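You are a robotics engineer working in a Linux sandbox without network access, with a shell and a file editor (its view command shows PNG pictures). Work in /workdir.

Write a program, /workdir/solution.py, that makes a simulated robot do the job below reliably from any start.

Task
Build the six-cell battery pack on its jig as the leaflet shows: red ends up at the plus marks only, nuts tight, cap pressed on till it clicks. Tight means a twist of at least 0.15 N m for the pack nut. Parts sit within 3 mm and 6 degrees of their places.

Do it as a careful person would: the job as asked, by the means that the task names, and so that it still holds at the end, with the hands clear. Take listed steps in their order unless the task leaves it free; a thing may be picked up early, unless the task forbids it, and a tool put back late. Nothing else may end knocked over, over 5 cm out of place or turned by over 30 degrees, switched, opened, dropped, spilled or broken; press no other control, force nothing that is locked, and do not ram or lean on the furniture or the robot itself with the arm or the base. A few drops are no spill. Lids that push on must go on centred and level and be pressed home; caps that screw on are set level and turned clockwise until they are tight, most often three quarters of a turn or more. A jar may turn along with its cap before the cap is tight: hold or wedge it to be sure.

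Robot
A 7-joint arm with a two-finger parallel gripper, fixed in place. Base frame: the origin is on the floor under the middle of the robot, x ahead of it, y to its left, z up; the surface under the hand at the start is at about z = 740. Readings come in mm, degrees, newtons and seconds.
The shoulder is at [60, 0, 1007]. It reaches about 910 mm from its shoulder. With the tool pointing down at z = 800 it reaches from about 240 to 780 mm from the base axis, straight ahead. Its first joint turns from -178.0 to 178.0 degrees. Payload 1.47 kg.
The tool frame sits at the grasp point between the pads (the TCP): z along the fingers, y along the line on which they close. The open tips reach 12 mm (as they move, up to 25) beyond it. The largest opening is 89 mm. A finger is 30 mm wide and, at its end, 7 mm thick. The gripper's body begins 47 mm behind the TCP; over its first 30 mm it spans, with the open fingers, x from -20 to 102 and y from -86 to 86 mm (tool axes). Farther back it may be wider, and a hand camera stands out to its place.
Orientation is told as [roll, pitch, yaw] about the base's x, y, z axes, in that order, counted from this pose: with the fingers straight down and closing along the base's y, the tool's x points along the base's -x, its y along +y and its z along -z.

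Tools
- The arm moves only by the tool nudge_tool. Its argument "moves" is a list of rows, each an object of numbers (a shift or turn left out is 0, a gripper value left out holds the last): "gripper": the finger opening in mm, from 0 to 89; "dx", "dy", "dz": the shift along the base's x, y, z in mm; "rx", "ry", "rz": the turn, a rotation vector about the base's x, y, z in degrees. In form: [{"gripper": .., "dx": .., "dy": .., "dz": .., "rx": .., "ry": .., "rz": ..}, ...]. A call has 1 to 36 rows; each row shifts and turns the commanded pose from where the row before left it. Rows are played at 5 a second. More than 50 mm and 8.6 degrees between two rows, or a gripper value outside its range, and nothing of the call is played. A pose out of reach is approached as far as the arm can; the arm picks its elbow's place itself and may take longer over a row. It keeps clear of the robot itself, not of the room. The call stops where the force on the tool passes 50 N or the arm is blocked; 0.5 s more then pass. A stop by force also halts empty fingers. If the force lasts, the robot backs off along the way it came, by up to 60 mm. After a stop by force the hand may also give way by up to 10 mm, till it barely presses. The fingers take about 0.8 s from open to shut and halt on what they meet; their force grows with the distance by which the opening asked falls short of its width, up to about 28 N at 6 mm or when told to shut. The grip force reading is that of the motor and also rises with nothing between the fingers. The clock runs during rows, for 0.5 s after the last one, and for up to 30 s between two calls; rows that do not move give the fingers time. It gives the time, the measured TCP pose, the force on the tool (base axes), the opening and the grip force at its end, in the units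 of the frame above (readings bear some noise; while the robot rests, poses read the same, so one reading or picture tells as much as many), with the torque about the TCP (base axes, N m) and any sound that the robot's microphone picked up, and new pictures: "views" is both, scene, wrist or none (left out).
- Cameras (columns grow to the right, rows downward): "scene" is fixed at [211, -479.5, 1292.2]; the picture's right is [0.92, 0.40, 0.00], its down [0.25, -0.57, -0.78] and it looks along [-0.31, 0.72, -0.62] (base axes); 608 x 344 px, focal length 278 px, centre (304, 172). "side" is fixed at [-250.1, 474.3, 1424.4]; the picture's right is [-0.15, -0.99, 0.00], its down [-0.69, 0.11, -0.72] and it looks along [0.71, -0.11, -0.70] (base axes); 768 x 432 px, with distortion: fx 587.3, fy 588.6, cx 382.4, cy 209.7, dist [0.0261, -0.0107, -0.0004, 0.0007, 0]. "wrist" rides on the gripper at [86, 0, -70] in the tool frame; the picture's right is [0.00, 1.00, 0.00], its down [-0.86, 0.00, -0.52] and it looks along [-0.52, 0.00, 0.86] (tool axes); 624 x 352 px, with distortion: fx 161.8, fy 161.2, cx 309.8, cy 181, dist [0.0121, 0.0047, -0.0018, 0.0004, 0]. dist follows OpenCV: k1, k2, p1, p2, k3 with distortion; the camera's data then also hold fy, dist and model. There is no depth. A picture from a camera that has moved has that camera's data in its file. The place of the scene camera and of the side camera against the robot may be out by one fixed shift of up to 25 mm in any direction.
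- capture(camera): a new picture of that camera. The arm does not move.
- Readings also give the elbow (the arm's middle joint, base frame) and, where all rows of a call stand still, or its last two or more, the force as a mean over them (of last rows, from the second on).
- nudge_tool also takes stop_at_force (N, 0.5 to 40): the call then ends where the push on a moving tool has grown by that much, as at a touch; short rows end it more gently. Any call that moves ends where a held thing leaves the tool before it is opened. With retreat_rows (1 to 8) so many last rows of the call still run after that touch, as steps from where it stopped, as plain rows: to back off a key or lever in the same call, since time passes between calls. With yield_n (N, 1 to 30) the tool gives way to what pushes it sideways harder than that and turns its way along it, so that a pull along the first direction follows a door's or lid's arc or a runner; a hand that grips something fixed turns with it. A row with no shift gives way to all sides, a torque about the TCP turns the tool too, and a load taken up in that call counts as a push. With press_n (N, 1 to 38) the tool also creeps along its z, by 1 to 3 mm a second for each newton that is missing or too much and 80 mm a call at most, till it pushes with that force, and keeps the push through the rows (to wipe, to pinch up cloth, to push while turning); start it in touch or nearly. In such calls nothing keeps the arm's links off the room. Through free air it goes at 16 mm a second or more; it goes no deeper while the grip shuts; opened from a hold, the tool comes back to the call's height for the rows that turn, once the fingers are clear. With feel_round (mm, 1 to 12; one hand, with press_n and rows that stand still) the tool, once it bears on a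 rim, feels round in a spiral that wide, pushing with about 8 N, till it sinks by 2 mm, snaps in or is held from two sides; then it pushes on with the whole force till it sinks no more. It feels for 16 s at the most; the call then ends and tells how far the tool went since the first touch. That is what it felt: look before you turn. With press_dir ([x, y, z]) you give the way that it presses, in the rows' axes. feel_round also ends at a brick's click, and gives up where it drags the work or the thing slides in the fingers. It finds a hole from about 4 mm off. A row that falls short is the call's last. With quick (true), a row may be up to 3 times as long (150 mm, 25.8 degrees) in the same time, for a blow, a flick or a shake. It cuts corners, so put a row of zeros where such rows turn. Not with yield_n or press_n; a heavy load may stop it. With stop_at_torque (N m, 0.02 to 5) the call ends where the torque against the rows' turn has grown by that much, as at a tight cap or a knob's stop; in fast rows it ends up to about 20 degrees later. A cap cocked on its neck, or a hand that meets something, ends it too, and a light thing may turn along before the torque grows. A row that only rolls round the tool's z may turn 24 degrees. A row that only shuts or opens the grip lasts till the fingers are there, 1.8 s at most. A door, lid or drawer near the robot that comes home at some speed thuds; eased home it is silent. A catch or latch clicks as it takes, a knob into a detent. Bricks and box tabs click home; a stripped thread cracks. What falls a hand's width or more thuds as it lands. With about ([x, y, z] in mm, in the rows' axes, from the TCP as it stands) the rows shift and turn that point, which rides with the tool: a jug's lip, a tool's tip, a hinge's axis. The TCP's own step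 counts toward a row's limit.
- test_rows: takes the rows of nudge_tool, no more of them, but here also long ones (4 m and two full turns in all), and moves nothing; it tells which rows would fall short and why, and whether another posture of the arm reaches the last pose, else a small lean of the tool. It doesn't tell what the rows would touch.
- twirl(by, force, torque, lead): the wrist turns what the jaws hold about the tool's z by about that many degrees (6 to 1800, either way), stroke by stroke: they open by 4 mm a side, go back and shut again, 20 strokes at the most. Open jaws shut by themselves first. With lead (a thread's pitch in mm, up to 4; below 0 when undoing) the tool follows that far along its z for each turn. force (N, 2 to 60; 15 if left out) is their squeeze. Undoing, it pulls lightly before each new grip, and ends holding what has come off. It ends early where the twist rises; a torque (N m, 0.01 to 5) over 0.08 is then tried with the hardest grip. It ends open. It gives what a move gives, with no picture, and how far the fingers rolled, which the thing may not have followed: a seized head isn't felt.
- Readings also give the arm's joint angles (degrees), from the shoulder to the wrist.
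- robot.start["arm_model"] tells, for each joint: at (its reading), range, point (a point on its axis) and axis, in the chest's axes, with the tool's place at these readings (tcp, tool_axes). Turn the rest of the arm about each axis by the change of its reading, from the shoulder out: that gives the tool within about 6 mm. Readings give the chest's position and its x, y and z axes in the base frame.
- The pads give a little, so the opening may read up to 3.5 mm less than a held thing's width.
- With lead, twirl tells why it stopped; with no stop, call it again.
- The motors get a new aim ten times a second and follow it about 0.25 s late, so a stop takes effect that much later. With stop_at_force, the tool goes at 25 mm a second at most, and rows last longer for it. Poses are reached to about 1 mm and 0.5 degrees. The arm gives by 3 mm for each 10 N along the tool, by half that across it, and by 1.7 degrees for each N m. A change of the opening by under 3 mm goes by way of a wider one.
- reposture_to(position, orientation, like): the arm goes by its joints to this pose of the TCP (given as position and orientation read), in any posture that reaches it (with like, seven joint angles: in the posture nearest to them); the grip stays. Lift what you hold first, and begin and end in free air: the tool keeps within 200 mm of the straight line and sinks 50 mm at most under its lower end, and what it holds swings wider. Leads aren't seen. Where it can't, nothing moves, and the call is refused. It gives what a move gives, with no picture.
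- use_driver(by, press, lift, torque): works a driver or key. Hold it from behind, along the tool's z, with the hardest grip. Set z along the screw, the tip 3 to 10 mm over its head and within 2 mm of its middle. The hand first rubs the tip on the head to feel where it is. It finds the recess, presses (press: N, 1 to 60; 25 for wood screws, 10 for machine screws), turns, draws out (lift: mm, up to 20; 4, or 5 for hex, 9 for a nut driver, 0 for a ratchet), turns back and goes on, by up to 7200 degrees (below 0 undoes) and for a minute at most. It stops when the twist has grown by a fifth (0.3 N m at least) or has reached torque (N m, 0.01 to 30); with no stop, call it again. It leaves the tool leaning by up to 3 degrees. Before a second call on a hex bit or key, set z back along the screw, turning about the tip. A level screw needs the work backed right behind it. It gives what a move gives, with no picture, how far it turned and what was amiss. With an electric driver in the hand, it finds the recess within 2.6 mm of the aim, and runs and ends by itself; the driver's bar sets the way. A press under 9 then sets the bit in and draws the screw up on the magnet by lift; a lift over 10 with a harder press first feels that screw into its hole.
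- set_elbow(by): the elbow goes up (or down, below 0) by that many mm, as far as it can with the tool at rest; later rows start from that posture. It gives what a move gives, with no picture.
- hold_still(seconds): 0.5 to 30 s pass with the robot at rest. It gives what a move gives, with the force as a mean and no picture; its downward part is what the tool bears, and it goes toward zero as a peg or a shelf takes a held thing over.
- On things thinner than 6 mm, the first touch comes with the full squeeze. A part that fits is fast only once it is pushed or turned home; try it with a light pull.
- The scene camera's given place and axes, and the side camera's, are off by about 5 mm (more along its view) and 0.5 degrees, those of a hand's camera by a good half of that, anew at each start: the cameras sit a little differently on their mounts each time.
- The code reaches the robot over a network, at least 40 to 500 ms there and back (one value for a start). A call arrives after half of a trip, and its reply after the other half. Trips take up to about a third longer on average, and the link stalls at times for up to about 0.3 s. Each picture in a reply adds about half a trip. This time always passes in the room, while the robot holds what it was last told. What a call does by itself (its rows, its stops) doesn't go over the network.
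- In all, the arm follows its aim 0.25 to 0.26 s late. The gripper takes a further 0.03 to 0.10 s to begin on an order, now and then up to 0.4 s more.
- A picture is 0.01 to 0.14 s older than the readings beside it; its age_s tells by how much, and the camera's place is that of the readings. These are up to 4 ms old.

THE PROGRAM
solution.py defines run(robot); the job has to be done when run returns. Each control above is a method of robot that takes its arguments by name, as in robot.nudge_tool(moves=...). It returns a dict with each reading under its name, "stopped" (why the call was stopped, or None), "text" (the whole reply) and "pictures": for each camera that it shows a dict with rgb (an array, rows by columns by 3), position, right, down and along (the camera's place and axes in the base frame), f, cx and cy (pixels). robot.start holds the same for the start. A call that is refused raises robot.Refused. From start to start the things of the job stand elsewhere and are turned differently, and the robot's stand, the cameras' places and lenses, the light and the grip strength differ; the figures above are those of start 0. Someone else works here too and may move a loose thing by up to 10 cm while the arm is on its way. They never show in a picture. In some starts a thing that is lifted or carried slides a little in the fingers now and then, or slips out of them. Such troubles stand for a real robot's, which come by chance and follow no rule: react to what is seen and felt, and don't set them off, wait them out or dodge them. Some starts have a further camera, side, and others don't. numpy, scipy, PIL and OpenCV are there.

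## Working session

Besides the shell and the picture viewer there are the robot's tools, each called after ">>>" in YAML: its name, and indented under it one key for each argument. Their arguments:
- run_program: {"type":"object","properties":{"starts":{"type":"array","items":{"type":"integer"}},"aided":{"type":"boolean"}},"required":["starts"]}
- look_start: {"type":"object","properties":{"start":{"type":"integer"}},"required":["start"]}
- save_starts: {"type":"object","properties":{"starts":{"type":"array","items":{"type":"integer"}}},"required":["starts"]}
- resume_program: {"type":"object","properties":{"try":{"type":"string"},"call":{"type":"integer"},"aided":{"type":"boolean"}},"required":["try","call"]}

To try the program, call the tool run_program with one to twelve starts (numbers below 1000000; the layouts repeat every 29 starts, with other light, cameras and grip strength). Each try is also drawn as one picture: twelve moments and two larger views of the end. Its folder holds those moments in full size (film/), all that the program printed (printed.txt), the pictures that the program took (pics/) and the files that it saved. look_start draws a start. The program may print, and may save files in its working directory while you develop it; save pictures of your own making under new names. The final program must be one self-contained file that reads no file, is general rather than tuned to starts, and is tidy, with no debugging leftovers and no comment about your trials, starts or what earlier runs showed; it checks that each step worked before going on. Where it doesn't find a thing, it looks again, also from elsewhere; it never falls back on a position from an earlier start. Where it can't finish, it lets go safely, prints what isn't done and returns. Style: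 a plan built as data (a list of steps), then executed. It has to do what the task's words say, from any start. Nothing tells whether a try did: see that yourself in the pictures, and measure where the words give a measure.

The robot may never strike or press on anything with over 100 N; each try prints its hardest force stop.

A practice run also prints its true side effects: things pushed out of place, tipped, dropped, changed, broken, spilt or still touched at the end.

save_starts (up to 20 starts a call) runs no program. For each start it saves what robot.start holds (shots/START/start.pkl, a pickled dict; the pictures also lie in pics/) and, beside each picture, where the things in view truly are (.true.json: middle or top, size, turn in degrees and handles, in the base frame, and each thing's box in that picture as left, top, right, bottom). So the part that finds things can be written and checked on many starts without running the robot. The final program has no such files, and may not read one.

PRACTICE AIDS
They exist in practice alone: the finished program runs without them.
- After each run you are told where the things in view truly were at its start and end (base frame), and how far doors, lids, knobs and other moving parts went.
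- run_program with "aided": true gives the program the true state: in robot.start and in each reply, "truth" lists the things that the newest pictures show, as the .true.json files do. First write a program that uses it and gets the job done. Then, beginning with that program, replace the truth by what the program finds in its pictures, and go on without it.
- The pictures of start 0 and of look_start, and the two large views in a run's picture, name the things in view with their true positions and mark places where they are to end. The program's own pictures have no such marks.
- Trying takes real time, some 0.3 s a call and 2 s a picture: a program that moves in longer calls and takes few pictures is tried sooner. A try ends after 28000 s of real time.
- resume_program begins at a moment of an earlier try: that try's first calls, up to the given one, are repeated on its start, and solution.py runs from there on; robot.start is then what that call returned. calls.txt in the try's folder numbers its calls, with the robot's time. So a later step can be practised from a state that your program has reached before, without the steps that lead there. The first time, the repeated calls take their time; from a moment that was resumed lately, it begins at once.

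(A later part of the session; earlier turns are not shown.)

```bash
cd /workdir; cat src/a_geom.py src/b_shapes.py src/c_photo.py
```

```text
import functools
import itertools
import re
from collections import namedtuple

import cv2
import numpy as np
from scipy import ndimage
from scipy.sparse import coo_array
from scipy.sparse.csgraph import connected_components
from scipy.spatial import ConvexHull, KDTree
from scipy.spatial.transform import Rotation

X, Y, Z = np.eye(3)
TABLE = 740.0
BASE_RADIUS = 160.0


# ---------------------------------------------------------------- geometry

def unit(v):
    v = np.asarray(v, float)
    return v / np.maximum(np.linalg.norm(v, axis=-1, keepdims=True), 1e-9)


def spin(axis, degrees):
    return cv2.Rodrigues(unit(axis) * np.radians(degrees))[0]


def rotvec(R):
    """The rotation vector of R, in degrees."""
    return Rotation.from_matrix(R).as_rotvec(degrees=True)


def pose(p=(0, 0, 0), R=None):
    T = np.eye(4)
    T[:3, 3] = p
    if R is not None:
        T[:3, :3] = R
    return T


def inverse(T):
    return pose(-T[:3, :3].T @ T[:3, 3], T[:3, :3].T)


def apply(T, points):
    return np.asarray(points, float) @ T[:3, :3].T + T[:3, 3]


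def shifted(T, by):
    return pose(T[:3, 3] + by, T[:3, :3])


def twisted(T, twist):
    """T shifted by twist[:3] and turned about its own origin by twist[3:] (radians)."""
    return pose(T[:3, 3] + twist[:3], cv2.Rodrigues(np.array(twist[3:], float))[0] @ T[:3, :3])


def gap(A, B):
    """Distance (mm) and angle (degrees) between two poses."""
    cosine = (np.trace(A[:3, :3].T @ B[:3, :3]) - 1) / 2
    return np.linalg.norm(A[:3, 3] - B[:3, 3]), np.degrees(np.arccos(np.clip(cosine, -1, 1)))


def blend(A, B, share):
    return twisted(A, share * np.r_[B[:3, 3] - A[:3, 3], np.radians(rotvec(B[:3, :3] @ A[:3, :3].T))])


def angle(a, b):
    return np.degrees(np.arccos(np.clip(unit(a) @ unit(b), -1, 1)))


def swing(a, b):
    """The least rotation that takes direction a to direction b."""
    axis = np.cross(a, b)
    if np.linalg.norm(axis) < 1e-9:
        axis = np.cross(a, X if abs(unit(a)[0]) < 0.9 else Y)
    return spin(axis, angle(a, b))


def heading(v):
    return np.degrees(np.arctan2(v[1], v[0]))


def wrap(degrees):
    return (degrees + 180) % 360 - 180


def level(p, yaw=0.0):
    return pose(p, spin(Z, yaw))


def tilt_of(T):
    return angle(T[:3, 2], Z)


class Solids:
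    """Boxes and cylinders (round about their own z), for lines of sight and clearances."""

    def __init__(self, items=()):
        self.items = list(items)
        self.frames = np.array([item[0] for item in self.items]).reshape(-1, 4, 4)
        self.half = np.array([item[1] for item in self.items], float).reshape(-1, 3)
        self.round = np.array([item[2] for item in self.items], bool)

    def __add__(self, other):
        return Solids(self.items + other.items)

    def at(self, T):
        return Solids((T @ frame, half, is_round) for frame, half, is_round in self.items)

    def bounds(self, T=np.eye(4)):
        """The lowest and the highest corner of a box round them all, when carried by T."""
        frames = T @ self.frames
        reach = (np.abs(frames[:, :3, :3]) @ self.half[..., None])[..., 0]
        return (frames[:, :3, 3] - reach).min(0), (frames[:, :3, 3] + reach).max(0)

    def corners(self):
        signs = np.array(list(itertools.product((-1, 1), repeat=3)))
        return np.concatenate([apply(frame, signs * half) for frame, half, _ in self.items])

    def local(self, points):
        return (points[None] - self.frames[:, None, :3, 3]) @ self.frames[:, :3, :3]

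    def distances(self, points):
        """Signed distances, solids by points."""
        q = self.local(points)
        d = np.abs(q) - self.half[:, None]
        r = self.round
        d[r, :, 0] = np.hypot(q[r, :, 0], q[r, :, 1]) - self.half[r, :1]
        d[r, :, 1] = -1e3
        return np.sqrt((np.maximum(d, 0) ** 2).sum(2)) + np.minimum(d.max(2), 0)

    def clearance(self, points):
        return self.distances(points).min(0, initial=np.inf)

    def hide(self, eye, points, grow=-0.3):
        """Which points are hidden from the eye."""
        if not self.items:
            return np.zeros(len(points), bool)
        o = self.local(eye[None])
        d = self.local(points) - o
        d[np.abs(d) < 1e-9] = 1e-9
        half = np.maximum(self.half + grow, 0.01)[:, None]
        t0, t1 = (-half - o) / d, (half - o) / d
        enter, leave = np.minimum(t0, t1).max(2), np.maximum(t0, t1).min(2)
        r = self.round
        a = (d[r, :, :2] ** 2).sum(2)
        b = (d[r, :, :2] * o[r, :, :2]).sum(2)
        c = (o[r, :, :2] ** 2).sum(2) - half[r, :, 0] ** 2
        root = np.sqrt(np.maximum(b * b - a * c, 0))
        enter[r] = np.maximum(enter[r], (-b - root) / a)
        leave[r] = np.minimum(leave[r], (-b + root) / a)
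        return ((enter < leave) & (enter < 1) & (leave > 0)).any(0)

    def skin(self, step):
        """Points spread over the surfaces."""
        points = []
        for frame, half, is_round in self.items:
            axes = [np.linspace(-1, 1, int(np.ceil(2 * h / step)) + 1) for h in half]
            q = np.stack(np.meshgrid(*axes), -1).reshape(-1, 3)
            q = q[np.abs(q).max(1) > 0.999]
            if is_round:
                q[:, :2] = unit(q[:, :2]) * np.abs(q[:, :2]).max(1, keepdims=True)
            points.append(apply(frame, q * half))
        return np.concatenate(points)


def block(xs, ys, zs):
    bounds = np.array([xs, ys, zs], float)
    return pose(bounds.mean(1)), np.abs(bounds[:, 1] - bounds[:, 0]) / 2, False


def drum(x, y, radius, zs):
    return pose((x, y, np.mean(zs))), (radius, radius, abs(zs[1] - zs[0]) / 2), True


# ---------------------------------------------------------------- the parts

COLOURS = ("red", "orange", "yellow", "green", "blue", "black", "metal", "card", "bench", "any", "dot")


class Shape:
    """What a part looks like: solids, sampled edges and coloured spots, in its own frame."""

    def __init__(self, name, step, twins=(0,), ups=(Z,), slack=2.0, leans=(), gloss=0.0):
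        """twins: turns about z that look alike; ups: its axes that may point up at rest, to within slack degrees;
        leans: rolls about x at which it may be let go, to tip over."""
        self.leans = [spin(X, -roll) @ Z for roll in leans]
        self.name, self.step, self.gloss = name, step, gloss
        self.twins, self.ups, self.slack = [level((0, 0, 0), yaw) for yaw in twins], np.array(ups), slack
        self.round = len(twins) > 2
        self.parts, self.rods = [], []
        self.edge_rows, self.spot_rows = [], []
        self.probes, self.stances, self.grips = [], [], []

    def edge(self, p, tangent, inward, normal, colour, weight):
        """One point of a face's rim; inward points over the face."""
        self.edge_rows.append(np.r_[p, tangent, inward, normal, COLOURS.index(colour), weight])

    def spot(self, p, normal, colour):
        self.spot_rows.append(np.r_[p, normal, COLOURS.index(colour)])

    def probe(self, colours, weight, points):
        """Points that show one of the colours from all sides or, with a weight below 0, that don't."""
        self.probes += [(colour, weight, np.array(points, float)) for colour in colours.split()]

    def grip(self, point, across, width, bites, cost=0.0, rough=False):
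        """Fingers may close across the point; bites tells how far past it their tips may go, and at what cost.

        A rough grip is good only for setting the part down in a handier way.
        """
        self.grips.append((np.array(point, float), across, width, bites, cost, rough))

    def stance(self, rolls, span=360, step=15, heights=(0, 7), axis=X):
        """Ways to lie, one family for each roll about the axis: facing any way, on something of these heights."""
        skin = Solids(self.parts).skin(8.0)
        for roll in rolls:
            family = []
            for yaw, height in grid(range(0, span, step), heights):
                R = spin(Z, yaw) @ spin(axis, roll)
                low, high = (skin @ R.T).min(0), (skin @ R.T).max(0)
                family.append(pose((*-(low + high)[:2] / 2, height - low[2]), R))
            self.stances.append(family)

    def polygon(self, corners, normal, colour, weight=1.0, sides=None):
        corners = np.array(corners, float)
        for i in range(len(corners)) if sides is None else sides:
            a, b = corners[i - 1], corners[i]
            tangent = unit(b - a)
            inward = np.cross(normal, tangent)
            inward *= np.sign(inward @ (corners.mean(0) - a))
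            n = max(1, round(np.linalg.norm(b - a) / self.step))
            for t in (np.arange(n) + 0.8) / (n + 0.6):
                self.edge(a + t * (b - a), tangent, inward, normal, colour, weight)

    def patch(self, xs, ys, z, colour, weight=1.0):
        corners = [(xs[0], ys[0], z), (xs[1], ys[0], z), (xs[1], ys[1], z), (xs[0], ys[1], z)]
        self.polygon(corners, Z, colour, weight)

    def circle(self, x, y, z, radius, colour, weight=1.0, hole=False, up=1):
        n = max(10, round(2 * np.pi * radius / self.step))
        for a in np.arange(n) * 2 * np.pi / n:
            out = np.array([np.cos(a), np.sin(a), 0])
            self.edge(np.array([x, y, z]) + radius * out, np.cross(Z, out), out if hole else -out, up * Z, colour, weight)

    def hoop(self, z, radius, up, colour, weight):
        """The end of a cylinder's wall; up tells which end."""
        n = max(10, round(2 * np.pi * radius / self.step))
        for a in np.arange(n) * 2 * np.pi / n:
            out = np.array([np.cos(a), np.sin(a), 0])
            self.edge(z * Z + radius * out, np.cross(Z, out), -up * Z, out, colour, weight)

    def box(self, xs, ys, zs, colour, weight=1.0, foot=0.0):
        """A block with the rim of its top; foot is the weight of its other edges."""
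        self.parts.append(block(xs, ys, zs))
        self.patch(xs, ys, zs[1], colour, weight)
        ring = [(xs[0], ys[0]), (xs[1], ys[0]), (xs[1], ys[1]), (xs[0], ys[1])]
        for a, b, normal in zip(ring, ring[1:] + ring[:1], (-Y, X, Y, -X)):
            if foot:
                face = [(*a, zs[1]), (*a, zs[0]), (*b, zs[0]), (*b, zs[1])]
                self.polygon(face, normal, colour, foot, sides=(1, 2, 3))

    def guide(self, out, inner, outer, span):
        """One of the jig's blue guides, chamfered on its inner side."""
        along = np.abs(np.cross(Z, out))
        section = [(inner, JIG_TOP), (inner, 16.5), (inner + 2.0, 20.0), (outer, 20.0), (outer, JIG_TOP)]
        ends = [np.array([out * d + along * s + Z * z for d, z in section]) for s in sorted(span)]
        self.parts.append(block(*zip(np.min(ends, (0, 1)), np.max(ends, (0, 1)) - Z)))
        self.polygon(ends[0], -along, "blue", sides=(1, 4))
        self.polygon(ends[1], along, "blue", sides=(1, 4))
        for i, normal, sides in ((0, -out, (0, 1, 3)), (1, unit(Z - 1.7 * out), (1, 3)), (2, Z, (1, 2, 3)), (3, out, (1, 2, 3))):
            self.polygon([ends[0][i], ends[0][i + 1], ends[1][i + 1], ends[1][i]], normal, "blue", sides=sides)
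        for t in (0.3, 0.7):
            self.spot(t * ends[0][2] + (1 - t) * ends[1][2], Z, "blue")

    def rod(self, x, y, radius, zs, colour, weight=1.0):
        """A cylinder, seen by its outline."""
        self.parts.append(drum(x, y, radius, zs))
        n = max(2, round((zs[1] - zs[0]) / self.step))
        for t in (np.arange(n) + 0.5) / n:
            self.rods.append((x, y, zs[0] + t * (zs[1] - zs[0]), radius, COLOURS.index(colour), weight))

    def done(self):
        self.solids = Solids(self.parts)
        self.skin = self.solids.skin(5.0)
        self.edges = np.array(self.edge_rows)
        self.spots = np.array(self.spot_rows)
        self.rods = np.array(self.rods).reshape(-1, 6)
        self.middle = (self.skin.min(0) + self.skin.max(0)) / 2
        self.radius = np.linalg.norm(self.skin - self.middle, axis=1).max()
        self.extent = np.ptp(self.skin, axis=0)
        self.corners = self.skin[ConvexHull(self.skin).vertices]
        self.small, self.long = self.radius < 20, self.radius > 50
        self.freedom = 1.2 / np.hypot(np.roll(self.extent, 1), np.roll(self.extent, 2))
        return self

    def outline(self, eye):
        """Edge rows that face an eye given in the part's frame."""
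        sight = unit(eye - self.edges[:, :3])
        rows = [self.edges[(sight * self.edges[:, 9:12]).sum(1) > 0.12]]
        if len(self.rods):
            axis, radius = self.rods[:, :3], self.rods[:, 3:4]
            to_eye = (eye - axis) * (1, 1, 0)
            span = np.linalg.norm(to_eye, axis=1, keepdims=True)
            facing = unit(to_eye)
            cosine = np.minimum(radius / np.maximum(span, 1e-6), 1)
            seen = (span[:, 0] - radius[:, 0]) > 0.12 * np.abs(eye[2] - axis[:, 2])
            for side in (-1, 1):
                out = facing * cosine + side * np.cross(Z, facing) * np.sqrt(1 - cosine ** 2)
                rows.append(np.c_[axis + radius * out, np.tile(Z, (len(out), 1)), -out, out, self.rods[:, 4:]][seen])
        return np.concatenate(rows)


SLOTS = (-60.0, -36.0, -12.0, 12.0, 36.0, 60.0)
POSTS = (-82.0, 82.0)
JIG_TOP, HOLDER_TOP, SLOT_FLOOR, SHOULDER, POST_TOP = 8.0, 26.2, 4.0, 62.0, 87.0
CELL_RADIUS = 10.3
BOARD_TOP, PLUG_TOP, CAP_TOP = 2.8, 16.5, 15.6
NUT_RADIUS, NUT_TOP, NUT_COLLAR = 11.8, 13.0, 4.0
EITHER_WAY, ANY_WAY = (0, 180), range(0, 360, 15)


def grid(*axes):
    return list(itertools.product(*axes))


def frame_round(x, y, zs):
    """Points on a level rectangle with these half sides."""
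    xs, ys = (np.linspace(-h, h, max(2, round(h / 6)) + 2)[1:-1] for h in (x, y))
    return grid(xs, (-y, y), zs), grid((-x, x), ys, zs)


def ring(radius, zs):
    return [spin(Z, a) @ (radius, 0, z) for a, z in grid(range(0, 360, 45), zs)]


def make_jig():
    s = Shape("jig", 4.0)
    s.box((-112.6, 112.6), (-34.5, 34.5), (0, JIG_TOP), "metal", 0.5)
    for end in (-1, 1):
        s.guide(end * X, 93.5, 99.5, (-12, 12))
        for side in (-1, 1):
            s.guide(side * Y, 15.5, 20.5, (71 * end, 89 * end))
    s.polygon([(-12.5, -23, JIG_TOP), (12.5, -23, JIG_TOP), (0, -33, JIG_TOP)], Z, "yellow", 1.5)
    for x, y in ((-3, -26), (3, -26), (0, -28)):
        s.spot((x, y, JIG_TOP), Z, "yellow")
    for x, y in itertools.product((-50, -25, 25, 50), (-26, 26)):
        s.spot((x, y, JIG_TOP), Z, "metal")
    s.probe("metal", 1.0, grid(range(-60, 61, 15), (-28, -10, 10, 28), [7]) + grid((-106, 106), (-20, 0, 20), [7]))
    s.probe("blue", 1.0, grid((-96, 96), (-6, 0, 6), [14]) + grid((-84, -76, 76, 84), (-18, 18), [14]))
    s.probe("yellow", 0.3, grid((-3, 3), [-26], [JIG_TOP]))
    for points in frame_round(121, 43, [4]):
        s.probe("metal", -0.4, points)
    s.stance([0], 360, 6, [0])
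    return s.done()


def make_plate(name, x, y, top):
    s = Shape(name, 5.0, EITHER_WAY)
    s.box((-x, x), (-y, y), (0, top), "card", 1.0, 0.3)
    inner = grid(np.linspace(8 - x, x - 8, 5), np.linspace(8 - y, y - 8, 5), [top])
    for point in inner:
        s.spot(point, Z, "card")
< truncated lines 366-544 >
...GBOARD = make_jig(), make_stand(), make_tray(), make_pegboard()
HOLDER, CELL, SPACER, BOARD, NUT, CAP = make_holder(), make_cell(), make_spacer(), make_board(), make_nut(), make_cap()


def tip_reach(opening):
    """How far the finger tips stand beyond the TCP; they swing on 55 mm links."""
    return np.sqrt(55.0 ** 2 - (opening / 2 - 9.0) ** 2) - 29.8


def finger_solids(opening):
    y, z = opening / 2, tip_reach(opening)
    items = []
    for side in (-1, 1):
        for wide, ys, zs in ((15, (0, 8), (-10, 0)), (16, (0, 13), (-34, -10)), (16, (0, 25), (-52, -34)),
                             (14, (0, 42), (-100, -52))):
            items.append(block((-wide, wide), side * (y + np.array(ys)), z + np.array(zs)))
    return Solids(items)


PALM = Solids([block((-21, 21), (-52, 52), (-77, -47)), block((-38, 38), (-55, 55), (-150, -77))])
HOUSING = Solids([block((-26, 26), (-57, 57), (-77, -43)), block((-44, 44), (-61, 61), (-150, -72)),
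                  block((20, 109), (-22, 22), (-120, -50)), drum(0, 0, 55, (-300, -150))])


@functools.lru_cache(64)
def hand_solids(opening):
    return finger_solids(opening) + HOUSING


# ---------------------------------------------------------------- pictures

BENCH_RGB = np.array([107.0, 128.0, 142.0])


class Lens:
    """What is learnt about the hand camera: how it sits on its mount, and its colour cast."""

    def __init__(self):
        self.mount = np.eye(4)
        self.cast = None


class Photo:
    """One picture of the hand camera, with the hand's pose and opening at that time."""

    def __init__(self, picture, tool, opening, lens):
        self.rgb, self.tool, self.opening, self.lens = picture["rgb"], tool, opening, lens
        u, _, vt = np.linalg.svd(np.array([picture["right"], picture["down"], picture["along"]], float).T)
        self.given = pose(picture["position"], u @ vt)
        self.focal = np.array([picture["f"], picture.get("fy", picture["f"])], float)
        self.centre = np.array([picture["cx"], picture["cy"]], float)
        self.dist = np.array(picture.get("dist", np.zeros(5)), float)
        self.height, self.width = self.rgb.shape[:2]
        self.hand = self.hand_mask()
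        self.balanced = self.balance()
        self.labels = self.classify()
        self.holes = self.dots()
        self.light = cv2.GaussianBlur(((self.balanced + 12) / 140) ** 2.2, (0, 0), 0.6)

    @property
    def frame(self):
        return self.given @ self.lens.mount

    @property
    def eye(self):
        return self.frame[:3, 3]

    def project(self, points):
        """Pixels of points, and their depths."""
        frame = self.frame
        q = (np.asarray(points, float) - frame[:3, 3]) @ frame[:3, :3]
        depth = q[..., 2]
        x, y = (np.clip(q[..., i] / np.maximum(depth, 1e-3), -3, 3) for i in (0, 1))
        k1, k2, p1, p2, k3 = self.dist
        r = x * x + y * y
        radial = 1 + r * (k1 + r * (k2 + r * k3))
        flat = np.stack([x * radial + 2 * p1 * x * y + p2 * (r + 2 * x * x),
                         y * radial + p1 * (r + 2 * y * y) + 2 * p2 * x * y], -1)
        return flat * self.focal + self.centre, depth

    def rays(self, pixels):
        K = np.array([[self.focal[0], 0, self.centre[0]], [0, self.focal[1], self.centre[1]], [0, 0, 1]])
        flat = cv2.undistortPoints(np.array(pixels, float).reshape(-1, 1, 2), K, self.dist).reshape(-1, 2)
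        return unit(np.c_[flat, np.ones(len(flat))] @ self.frame[:3, :3].T)

    def ground(self, pixels, z):
        """Where the pixels' rays reach the height z."""
        rays, eye = self.rays(pixels), self.eye
        return eye + rays * ((z - eye[2]) / np.minimum(rays[:, 2], -1e-3))[:, None]

    def hand_mask(self):
        mask = np.zeros((self.height, self.width), np.uint8)
        for corners in (finger_solids(self.opening) + PALM).corners().reshape(-1, 8, 3):
            pixels, depth = self.project(apply(self.tool, corners))
            if (depth > 5).sum() > 2:
                cv2.fillConvexPoly(mask, cv2.convexHull(pixels[depth > 5].round().astype(np.int32)), 1)
        return cv2.dilate(mask, np.ones((5, 5), np.uint8)) > 0

    def balance(self):
        """The picture with the bench brought to one fixed colour and brightness."""
        rgb = self.rgb.astype(np.float32)
        if self.lens.cast is None:
            palm = np.median(rgb[-12:-2, int(0.4 * self.width):int(0.55 * self.width)].reshape(-1, 3), 0)
            cast = palm / palm[1] / (1.03, 1.0, 0.93)
        else:
            cast = self.lens.cast
        sample = rgb[::3, ::3][~self.hand[::3, ::3]]
        bench = BENCH_RGB * cast
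        for width in (0.09, 0.05, 0.04):
            ratio = (sample + 1) / bench
            like = (np.abs(np.log(ratio[:, ::2] / ratio[:, 1:2])).max(1) < width) & (ratio[:, 1] > 0.35)
            if like.sum() > 400:
                bench = np.median(sample[like], 0)
        self.cast = bench / BENCH_RGB / (bench[1] / BENCH_RGB[1])
        return rgb * (BENCH_RGB / bench).astype(np.float32)

    def classify(self):
        """One of COLOURS for each pixel."""
        soft = cv2.GaussianBlur(self.balanced, (0, 0), 0.5)
        hue, sat, val = cv2.split(cv2.cvtColor(soft, cv2.COLOR_RGB2HSV))
        chroma = sat * val
        tests = (("red", ((hue > 340) | (hue < 13)) & (sat > 0.40) & (chroma > 16)),
                 ("orange", (hue >= 13) & (hue < 37) & (sat > 0.52) & (chroma > 35)),
                 ("yellow", (hue >= 37) & (hue < 62) & (sat > 0.42) & (chroma > 40)),
                 ("green", (hue > 95) & (hue < 172) & (sat > 0.28) & (chroma > 18)),
                 ("blue", (hue > 200) & (hue < 245) & (sat > 0.43) & (chroma > 32)),
                 ("black", val < 62),
                 ("card", (hue > 30) & (hue < 80) & (sat > 0.11)),
                 ("bench", (hue > 185) & (hue < 228) & (sat > 0.14)),
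                 ("metal", sat < 0.2))
        return np.select([t for _, t in tests], [COLOURS.index(c) for c, _ in tests], COLOURS.index("any")).astype(np.uint8)

    def dots(self):
        """How much each pixel is like a small dark hole in something lighter."""
        grey = cv2.GaussianBlur(self.balanced.mean(2), (0, 0), 0.7)
        best = np.zeros_like(grey)
        for radius in (2.5, 4.0, 6.0):
            around = [cv2.warpAffine(grey, np.array([[1, 0, radius * np.cos(a)], [0, 1, radius * np.sin(a)]]), grey.shape[::-1],
                                     borderMode=cv2.BORDER_REPLICATE) for a in np.arange(12) * np.pi / 6]
            best = np.maximum(best, 1 - (grey + 10) / (np.min(around, 0) + 10))
        return np.clip(cv2.dilate(best, np.ones((3, 3), np.uint8)) / 0.2, 0, 1)

    def mask(self, colour):
        return (self.labels == COLOURS.index(colour)) & ~self.hand

    def plain_bench(self):
        """The pixels that surely show the bench, and not something else of a bluish grey."""
        hue, sat, val = cv2.split(cv2.cvtColor(cv2.GaussianBlur(self.balanced, (0, 0), 1.0), cv2.COLOR_RGB2HSV))
        return ndimage.minimum_filter(self.mask("bench"), 3) & (hue < 211) & (sat > 0.19) & (val > 75)

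    def index(self, pixels):
        whole = np.round(pixels).astype(int)
        return np.clip(whole[..., 1], 0, self.height - 1), np.clip(whole[..., 0], 0, self.width - 1)

    def shows(self, points, blockers=None, margin=3):
        """Pixels of the points, and which of them are in plain view."""
        pixels, depth = self.project(points)
        seen = (depth > 15) & (pixels > margin).all(-1) & (pixels < (self.width - 1 - margin, self.height - 1 - margin)).all(-1)
        seen &= ~self.hand[self.index(pixels)]
        if blockers is not None and seen.any():
            seen[seen] = ~blockers.hide(self.eye, points[seen])
        return pixels, seen


def sample(image, pixels):
    pixels = pixels.astype(np.float32)
    return cv2.remap(image, pixels[..., 0], pixels[..., 1], cv2.INTER_LINEAR, borderMode=cv2.BORDER_REPLICATE)


# ---------------------------------------------------------------- fitting shapes to pictures

class Thing:
    """A part and where it is believed to be."""

    def __init__(self, shape, T):
        self.shape, self.T = shape, T
        self.score = self.likeness = 0.0
        self.placed = self.doubtful = False

    @property
    def solids(self):
        return self.shape.solids.at(self.T)

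    @property
    def middle(self):
        return apply(self.T, self.shape.middle)

    @property
    def merit(self):
        return self.score * max(self.likeness, 0) ** 0.5


def solids_of(things):
    return sum((thing.solids for thing in things), Solids())


class Prior:
    """A belief about a pose: spreads (mm, degrees) along the axes of a frame."""

    def __init__(self, T, shift, turn, axes=None):
        self.T = T
        self.axes = np.eye(3) if axes is None else axes
        self.weights = 1 / np.r_[np.broadcast_to(shift, 3), np.radians(np.broadcast_to(turn, 3))]

    def rows(self, T):
        J = self.weights[:, None] * np.kron(np.eye(2), self.axes.T)
        return J, J @ np.r_[self.T[:3, 3] - T[:3, 3], cv2.Rodrigues(self.T[:3, :3] @ T[:3, :3].T)[0].ravel()]


def match_edges(photo, shape, T, reach, blockers):
    """Looks across each visible edge for its picture. Gives points, offsets (px), pulls, weights and polarities."""
    rows = shape.outline(apply(inverse(T), photo.eye))
    points = apply(T, rows[:, :3])
    pixels, seen = photo.shows(points, shape.solids.at(T) + blockers)
    if seen.sum() < 4:
        return None
    rows, points, pixels = rows[seen], points[seen], pixels[seen]
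    along = photo.project(points + 0.5 * rows[:, 3:6] @ T[:3, :3].T)[0] - pixels
    inward = photo.project(points + 0.5 * rows[:, 6:9] @ T[:3, :3].T)[0] - pixels
    across = unit(along[:, ::-1] * (1, -1))
    across *= np.where((across * inward).sum(1) < 0, -1, 1)[:, None]
    steps = np.arange(-reach - 1.5, reach + 1.6, 0.5)
    line = pixels[:, None] + steps[None, :, None] * across[:, None]
    profile = sample(photo.light, line)
    mean = cv2.blur(profile, (7, 1))[:, 1:-1]
    rise = profile[:, 2:] - profile[:, :-2]
    change = rise * 32 * mean ** -0.77
    grey = change.mean(2)
    strength = np.sqrt(grey ** 2 + 2.0 * ((change - grey[..., None]) ** 2).sum(2))
    peak = np.zeros_like(strength, bool)
    peak[:, 2:-2] = (strength[:, 2:-2] >= strength[:, 1:-3]) & (strength[:, 2:-2] > strength[:, 3:-1])
    wanted = rows[:, 12:13]
    inside = photo.labels[photo.index(line[:, 1:-1] + 2.0 * across[:, None])]
    outside = photo.labels[photo.index(line[:, 1:-1] - 2.0 * across[:, None])]
    agrees = np.where(wanted == COLOURS.index("any"), 1.0, 0.5 + 0.5 * (inside == wanted) - 0.2 * (outside == wanted))
    merit = np.sqrt(strength) * peak * agrees * np.exp(-0.5 * (steps[1:-1] / (0.9 * reach)) ** 2)
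    best = np.clip(merit.argmax(1), 2, strength.shape[1] - 3)
    n = np.arange(len(best))
    at = strength[n, best]
    slope = (rise * (change[n, best] / mean[n, best] ** 0.77)[:, None]).sum(2)
    top = best
    for _ in range(2):
        top = np.clip(top + np.argmax([slope[n, top + k] for k in (-1, 0, 1)], 0) - 1, 1, slope.shape[1] - 2)
    before, crest, after = (slope[n, top + k] for k in (-1, 0, 1))
    offset = steps[1:-1][top] + 0.25 * np.clip((before - after) / np.minimum(before - 2 * crest + after, -1e-6), -1, 1)
    found = (merit[n, best] > 0) & ~photo.hand[photo.index(pixels + offset[:, None] * across)]
    frame = photo.frame
    q = (points - frame[:3, 3]) @ frame[:3, :3]
    scaled = across * photo.focal
    pull = np.c_[scaled, -(scaled * q[:, :2]).sum(1) / q[:, 2]] / q[:, 2:] @ frame[:3, :3].T
    density = np.minimum(1.0, 0.5 * np.linalg.norm(along, axis=1) * 2 * shape.step)
    expected = rows[:, 13] * density
    weight = expected * found * np.clip((at - 1.5) / 5.0, 0, 1)
    return points, offset, pull, weight, grey[n, best] / (at + 1e-6), expected


def fit(things, photos, priors, reaches=(4, 3, 2, 2), blockers=None, lens=None):
    """Moves the things until their edges lie on those in the photos; with a lens, finds its mount as well.

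    Gives the spread of each unknown.
    """
    size = 6 * len(things) + 7
    blockers = blockers or [Solids()] * len(things)
    for reach in reaches:
        blocks = []
        for (i, thing), photo in itertools.product(enumerate(things), photos):
            found = match_edges(photo, thing.shape, thing.T, reach, blockers[i])
            if found is not None:
                points, offset, pull, weight, polarity, _ = found
                J = np.zeros((len(points), size))
                J[:, 6 * i:6 * i + 6] = np.c_[pull, np.cross(points - thing.T[:3, 3], pull)]
                if lens is not None:
                    axes = photo.frame[:3, :3]
                    J[:, -7:-1] = -np.c_[pull @ axes, np.cross(points - photo.eye, pull) @ axes]
                J[:, -1] = polarity
                blocks.append((J, offset, weight))
        H, g = np.zeros((size, size)), np.zeros(size)
        beliefs = [(6 * i, prior, thing.T) for i, (prior, thing) in enumerate(zip(priors, things))]
        beliefs.append((size - 7, Prior(np.eye(4), 4.0, 0.4), np.eye(4) if lens is None else lens.mount))
        for start, prior, T in beliefs:
            J, r = prior.rows(T)
            H[start:start + 6, start:start + 6] += J.T @ J
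            g[start:start + 6] += J.T @ r
        H[-1, -1] = 1 / 0.15 ** 2
        step, information = np.zeros(size), H
        if blocks:
            J, offset, weight = (np.concatenate(part) for part in zip(*blocks))
            for scale in (0.6 * reach, 0.35 * reach, 0.22 * reach):
                w = weight / (1 + ((offset - J @ step) / scale) ** 2) ** 1.5 / 0.7 ** 2
                information = H + J.T @ (J * w[:, None])
                step = np.linalg.solve(information, g + J.T @ (w * offset))
        for i, thing in enumerate(things):
            thing.T = twisted(thing.T, step[6 * i:6 * i + 6])
        if lens is not None:
            lens.mount = twisted(lens.mount, step[-7:-1])
    return np.sqrt(np.diag(np.linalg.inv(information)))


def evidence(thing, photos, blockers=Solids()):
    """The share of a thing's visible edges and of its colours that the photos bear out, and how much is visible."""
    edges, colours = np.zeros(2), np.zeros(2)
    shape, T = thing.shape, thing.T
    for photo in photos:
        found = match_edges(photo, shape, T, 2.5, blockers)
        if found is not None:
            _, offset, _, weight, _, expected = found
            edges += (weight * np.exp(-0.5 * (offset / 0.7) ** 2)).sum(), expected.sum()
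        points = apply(T, shape.spots[:, :3])
        pixels, seen = photo.shows(points, thing.solids + blockers)
        seen &= (unit(photo.eye - points) * (shape.spots[:, 3:6] @ T[:3, :3].T)).sum(1) > 0.25
        colours += (photo.labels[photo.index(pixels)] == shape.spots[:, 6])[seen].sum(), seen.sum()
    return edges[0] / (edges[1] + 2), (colours[0] + 0.25) / (colours[1] + 0.5), edges[1]
```

```bash
cd /workdir; sed -n 185,375p src/b_shapes.py
```

```text
    s = Shape(name, 5.0, EITHER_WAY)
    s.box((-x, x), (-y, y), (0, top), "card", 1.0, 0.3)
    inner = grid(np.linspace(8 - x, x - 8, 5), np.linspace(8 - y, y - 8, 5), [top])
    for point in inner:
        s.spot(point, Z, "card")
    s.probe("card", 1.0, inner)
    for points in frame_round(x + 8, y + 8, [top]):
        s.probe("card", -0.5, points)
    s.stance([0], 180, 6, [0])
    return s


def make_stand():
    s = make_plate("cell stand", 44, 70, 20)
    for x, y in grid((-26, 26), (-52, 0, 52)):
        s.circle(x, y, 20, 11.2, "any", hole=True)
    return s.done()


def make_tray():
    s = make_plate("parts tray", 105, 55, 6)
    for x, y in grid((-87, 87), (-31, 31)):
        s.box((x - 4, x + 4), (y - 11, y + 11), (6, 15), "any", 0.5)
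    s.probe("orange blue", 0.8, grid((-60, -30, 0, 30, 60), (-31, 0, 31), [12]))
    return s.done()


def make_pegboard():
    s = make_plate("nut tray", 28, 85, 6)
    s.parts += [drum(0, y, 2.0, (6, 15)) for y in (-57, 0, 57)]
    return s.done()


def make_holder():
    s = Shape("holder", 4.0, ups=(Z, Y, -Y), leans=(38, -38))
    s.box((-93, 93), (-15, 15), (0, HOLDER_TOP), "black", 1.0, 0.3)
    for x in SLOTS:
        s.circle(x, 0, HOLDER_TOP, 11.6, "any", 0.5, hole=True)
        for side in (-1, 1):
            s.spot((x + 12, 11 * side, HOLDER_TOP), Z, "black")
            s.spot((x - 12, 11 * side, HOLDER_TOP), Z, "black")
            s.spot((x + 12, 15 * side, 12), side * Y, "black")
    for x in POSTS:
        s.rod(x, 0, 4.8, (HOLDER_TOP, SHOULDER), "any", 0.3)
        s.rod(x, 0, 2.5, (SHOULDER, POST_TOP), "any", 1.0)
    s.probe("black", 1.0, grid(range(-88, 89, 11), (-10, 10), (5, 21)))
    s.probe("metal", 0.15, grid(POSTS, [0], (40, 50, 60, 70)))
    for points in frame_round(99, 21, (8, 22)):
        s.probe("black", -0.4, points)
    s.stance([0, 90, -90], 180, 6, [2])
    for x in (0, -24, 24):
        s.grip((x, 0, 13), Y, 30, {9: 0, 5: 1, -1: 3}, abs(x) / 8)
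    for x in (0, -24, 24):
        s.grip((x, 0, HOLDER_TOP / 2), Z, HOLDER_TOP, {-3: 0, -7: 2}, 6.0 + abs(x) / 8, rough=True)
    return s.done()


def make_cell():
    """Its z points to the red end; the origin is in the middle."""
    s = Shape("cell", 3.0, ANY_WAY, (Z, Y, -Z), 10.0)
    s.rod(0, 0, CELL_RADIUS, (-35, 21), "green")
    s.rod(0, 0, CELL_RADIUS, (21, 34), "red")
    s.circle(0, 0, 34, CELL_RADIUS, "red")
    s.circle(0, 0, 35, 4.0, "any", 0.5)
    s.circle(0, 0, -35, CELL_RADIUS, "any", 0.7, up=-1)
    s.circle(0, 0, -35, 8.0, "any", 0.7, up=-1)
    for a in range(0, 360, 45):
        out = spin(Z, a) @ X
        for z, colour in ((-29, "green"), (-15, "green"), (0, "green"), (14, "green"), (28, "red")):
            s.spot(out * CELL_RADIUS + z * Z, out, colour)
        s.spot(out * 7.5 + 34 * Z, Z, "red")
        s.spot(out * 4.0 - 35 * Z, -Z, "metal")
    s.probe("green", 0.6, ring(6, (-22, -10, 2, 14)))
    s.probe("green red metal", 0.5, ring(5, (-28, -14, 0, 14, 28)))
    s.probe("green red metal", -0.5, ring(16, (-28, -14, 0, 14, 28)))
    s.probe("red", 0.3, ring(7, [31]))
    s.probe("metal", 0.3, ring(4, [-35]))
    s.probe("green", -0.3, ring(5, (-43, 29)))
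    s.stance([0, 180], 1, heights=(0, 5, 12))
    s.stance([90])
    for z in (-20, 20):
        s.grip((0, 0, z), X, 21, {18: 0, 10: 1, 6: 2, 2: 4})
    s.grip((0, 0, 0), Z, 70, {6: 0, 2: 4}, 6.0, rough=True)
    return s.done()


def make_spacer():
    s = Shape("spacer", 4.0, EITHER_WAY, (Z, Y, -Y), leans=(55, -55))
    s.box((-93, 93), (-15, 15), (0, 10), "orange", 0.7, 0.5)
    for x in SLOTS:
        s.circle(x, 0, 10, 10.9, "orange", hole=True)
        for dx, y in itertools.product((-12, 12), (-10, 10)):
            s.spot((x + dx, y, 10), Z, "orange")
    for x in POSTS:
        s.circle(x, 0, 10, 2.7, "orange", hole=True)
        for y in (-9, 9):
            s.spot((x * 1.05, y, 10), Z, "orange")
    s.probe("orange", 1.0, grid(range(-72, 73, 24), (-11, 11), [6]) + grid((-88, -78, 78, 88), (-9, 9), [6]))
    for points in frame_round(99, 21, [6]):
        s.probe("orange", -0.5, points)
    s.stance([0, 90], 180, 6, (2, 14))
    for x in (0, -24, 24):
        s.grip((x, 0, 5), Y, 30, {10: 0, 5: 1, 2.5: 3}, abs(x) / 8)
    s.grip((0, 0, 5), Z, 10, {0: 0, -5: 3}, 6.0, rough=True)
    return s.done()


def make_board():
    s = Shape("board", 3.0, ups=(Z, Y, -Y, -Z), leans=(50, -50, 135, -135))
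    s.box((-93, 93), (-15, 15), (0, BOARD_TOP), "blue", 0.3)
    for xs, colour in (((-67, -57), "red"), ((-54, -18), "metal"), ((18, 54), "metal"), ((57, 67), "metal")):
        s.patch(xs, (-7, 7), BOARD_TOP, colour)
        for y in (-3, 0, 3):
            s.spot((np.mean(xs), y, BOARD_TOP), Z, colour)
    for x in POSTS:
        s.circle(x, 0, BOARD_TOP, 2.7, "blue", hole=True)
        for y in (-9, 9):
            s.spot((x, y, BOARD_TOP), Z, "blue")
            s.spot((x * 0.9, y, BOARD_TOP), Z, "blue")
    s.box((-8, 8), (-4, 4), (BOARD_TOP, PLUG_TOP), "yellow", 1.0, 0.5)
    for normal in (Z, Y, -Y):
        s.spot((0, 0, 10) + normal * (0, 4, 7), normal, "yellow")
    s.probe("blue", 1.0, grid(range(-84, 85, 12), (-11, 11), [2]) + grid((-88, -74, 74, 88), (-5, 5), [2]))
    s.probe("yellow", 0.3, grid((-4, 0, 4), [0], (6, 12)))
    s.probe("red", 0.2, grid([-62], (-3, 3), [BOARD_TOP]))
    s.probe("metal", 0.2, grid((-46, -36, -26, 26, 36, 46, 62), [0], [BOARD_TOP]))
    for points in frame_round(99, 21, [2]):
        s.probe("blue", -0.4, points)
    s.stance([0, 35, -35, 140, -140], 360, 8, (2, 12))
    s.grip((0, 0, 10), Y, 8, {5: 0, 2: 2})
    s.grip((0, 0, 10), X, 16, {5: 0, 2: 2}, 4.0)
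    for x in (-30, 30):
        s.grip((x, 0, 1.4), Z, BOARD_TOP, {-3: 0, -7: 3}, 6.0, rough=True)
        s.grip((x, 0, 1.4), Y, 30, {6: 0, 1: 3}, 6.0, rough=True)
    return s.done()


def make_nut():
    """It mirrors its surroundings, so its colour counts for little."""
    s = Shape("nut", 2.0, ANY_WAY, (Z, Y, -Z), 4.0, (40, 102, 107), 0.6)
    for radius, zs in ((NUT_RADIUS, (NUT_COLLAR, NUT_TOP)), (4.2, (0, NUT_COLLAR))):
        s.rod(0, 0, radius, zs, "any", 0.6)
        s.hoop(zs[0], radius, -1, "any", 0.4)
        s.circle(0, 0, zs[0], radius - 0.2, "any", 0.8, up=-1)
    s.hoop(NUT_TOP, NUT_RADIUS, 1, "any", 0.4)
    s.circle(0, 0, NUT_TOP, NUT_RADIUS - 0.2, "any")
    s.circle(0, 0, NUT_TOP, 2.6, "any", 1.5, hole=True)
    s.circle(0, 0, 0, 2.6, "any", 1.0, hole=True, up=-1)
    for a in range(0, 360, 45):
        s.spot(spin(Z, a) @ X * 7 + NUT_TOP * Z, Z, "metal")
        s.spot(spin(Z, a) @ X * 9 + NUT_COLLAR * Z, -Z, "metal")
        s.spot(spin(Z, a) @ X * NUT_RADIUS + 9 * Z, spin(Z, a) @ X, "metal")
    s.probe("metal", 1.0, ring(7.5, [10]))
    s.probe("dot", 0.8, [(0, 0, NUT_TOP - 0.5)])
    s.probe("stray", 0.8, [(0, 0, 8)])
    s.probe("metal", -0.5, ring(17, [10]))
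    s.probe("bench card", 0.15, ring(17, [10]))
    s.stance([0, 180], 1)
    s.stance([25, 50], step=30, heights=(0, 4))
    s.stance([90], heights=[0])
    s.grip((0, 0, 8.5), X, 23.5, {5.5: 0, 3.5: 1, 1.5: 4, -0.5: 12})
    s.grip((0, 0, 6.5), Z, NUT_TOP, {7: 0, 3: 3}, 6.0, rough=True)
    return s.done()


def make_cap():
    s = Shape("cap", 2.0, EITHER_WAY, (Z, Y, -Y, X, -X, -Z), 10.0, (25, -25, 120, -120))
    s.box((-10.8, 10.8), (-6.8, 6.8), (0, CAP_TOP), "red", 1.0, 1.0)
    s.polygon([(-10.8, -6.8, 0), (10.8, -6.8, 0), (10.8, 6.8, 0), (-10.8, 6.8, 0)], -Z, "red")
    for normal in (X, -X, Y, -Y, Z, -Z):
        for a in (-1, 1):
            s.spot((0, 0, 8) + (normal + 0.4 * a * (1 - np.abs(normal))) * (11, 7, 8), normal, "red")
    s.probe("red", 1.0, grid((-8, 0, 8), (-4, 4), (4, 12)))
    for points in frame_round(15, 11, (4, 12)):
        s.probe("red", -0.5, points)
    s.stance([0, 90], 180)
    s.stance([90], 180, axis=Y)
    s.grip((0, 0, 8), Y, 13.8, {4.5: 0, 2.5: 1, 0: 4, -2.5: 12})
    s.grip((0, 0, 8), X, 21.8, {4.5: 0, 2.5: 1, 0: 4, -2.5: 12}, 2.0)
    s.grip((0, 0, 8), Z, CAP_TOP, {4: 0, 1: 3}, 6.0, rough=True)
    return s.done()


JIG, STAND, TRAY, PEGBOARD = make_jig(), make_stand(), make_tray(), make_pegboard()
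HOLDER, CELL, SPACER, BOARD, NUT, CAP = make_holder(), make_cell(), make_spacer(), make_board(), make_nut(), make_cap()


def tip_reach(opening):
    """How far the finger tips stand beyond the TCP; they swing on 55 mm links."""
    return np.sqrt(55.0 ** 2 - (opening / 2 - 9.0) ** 2) - 29.8
```

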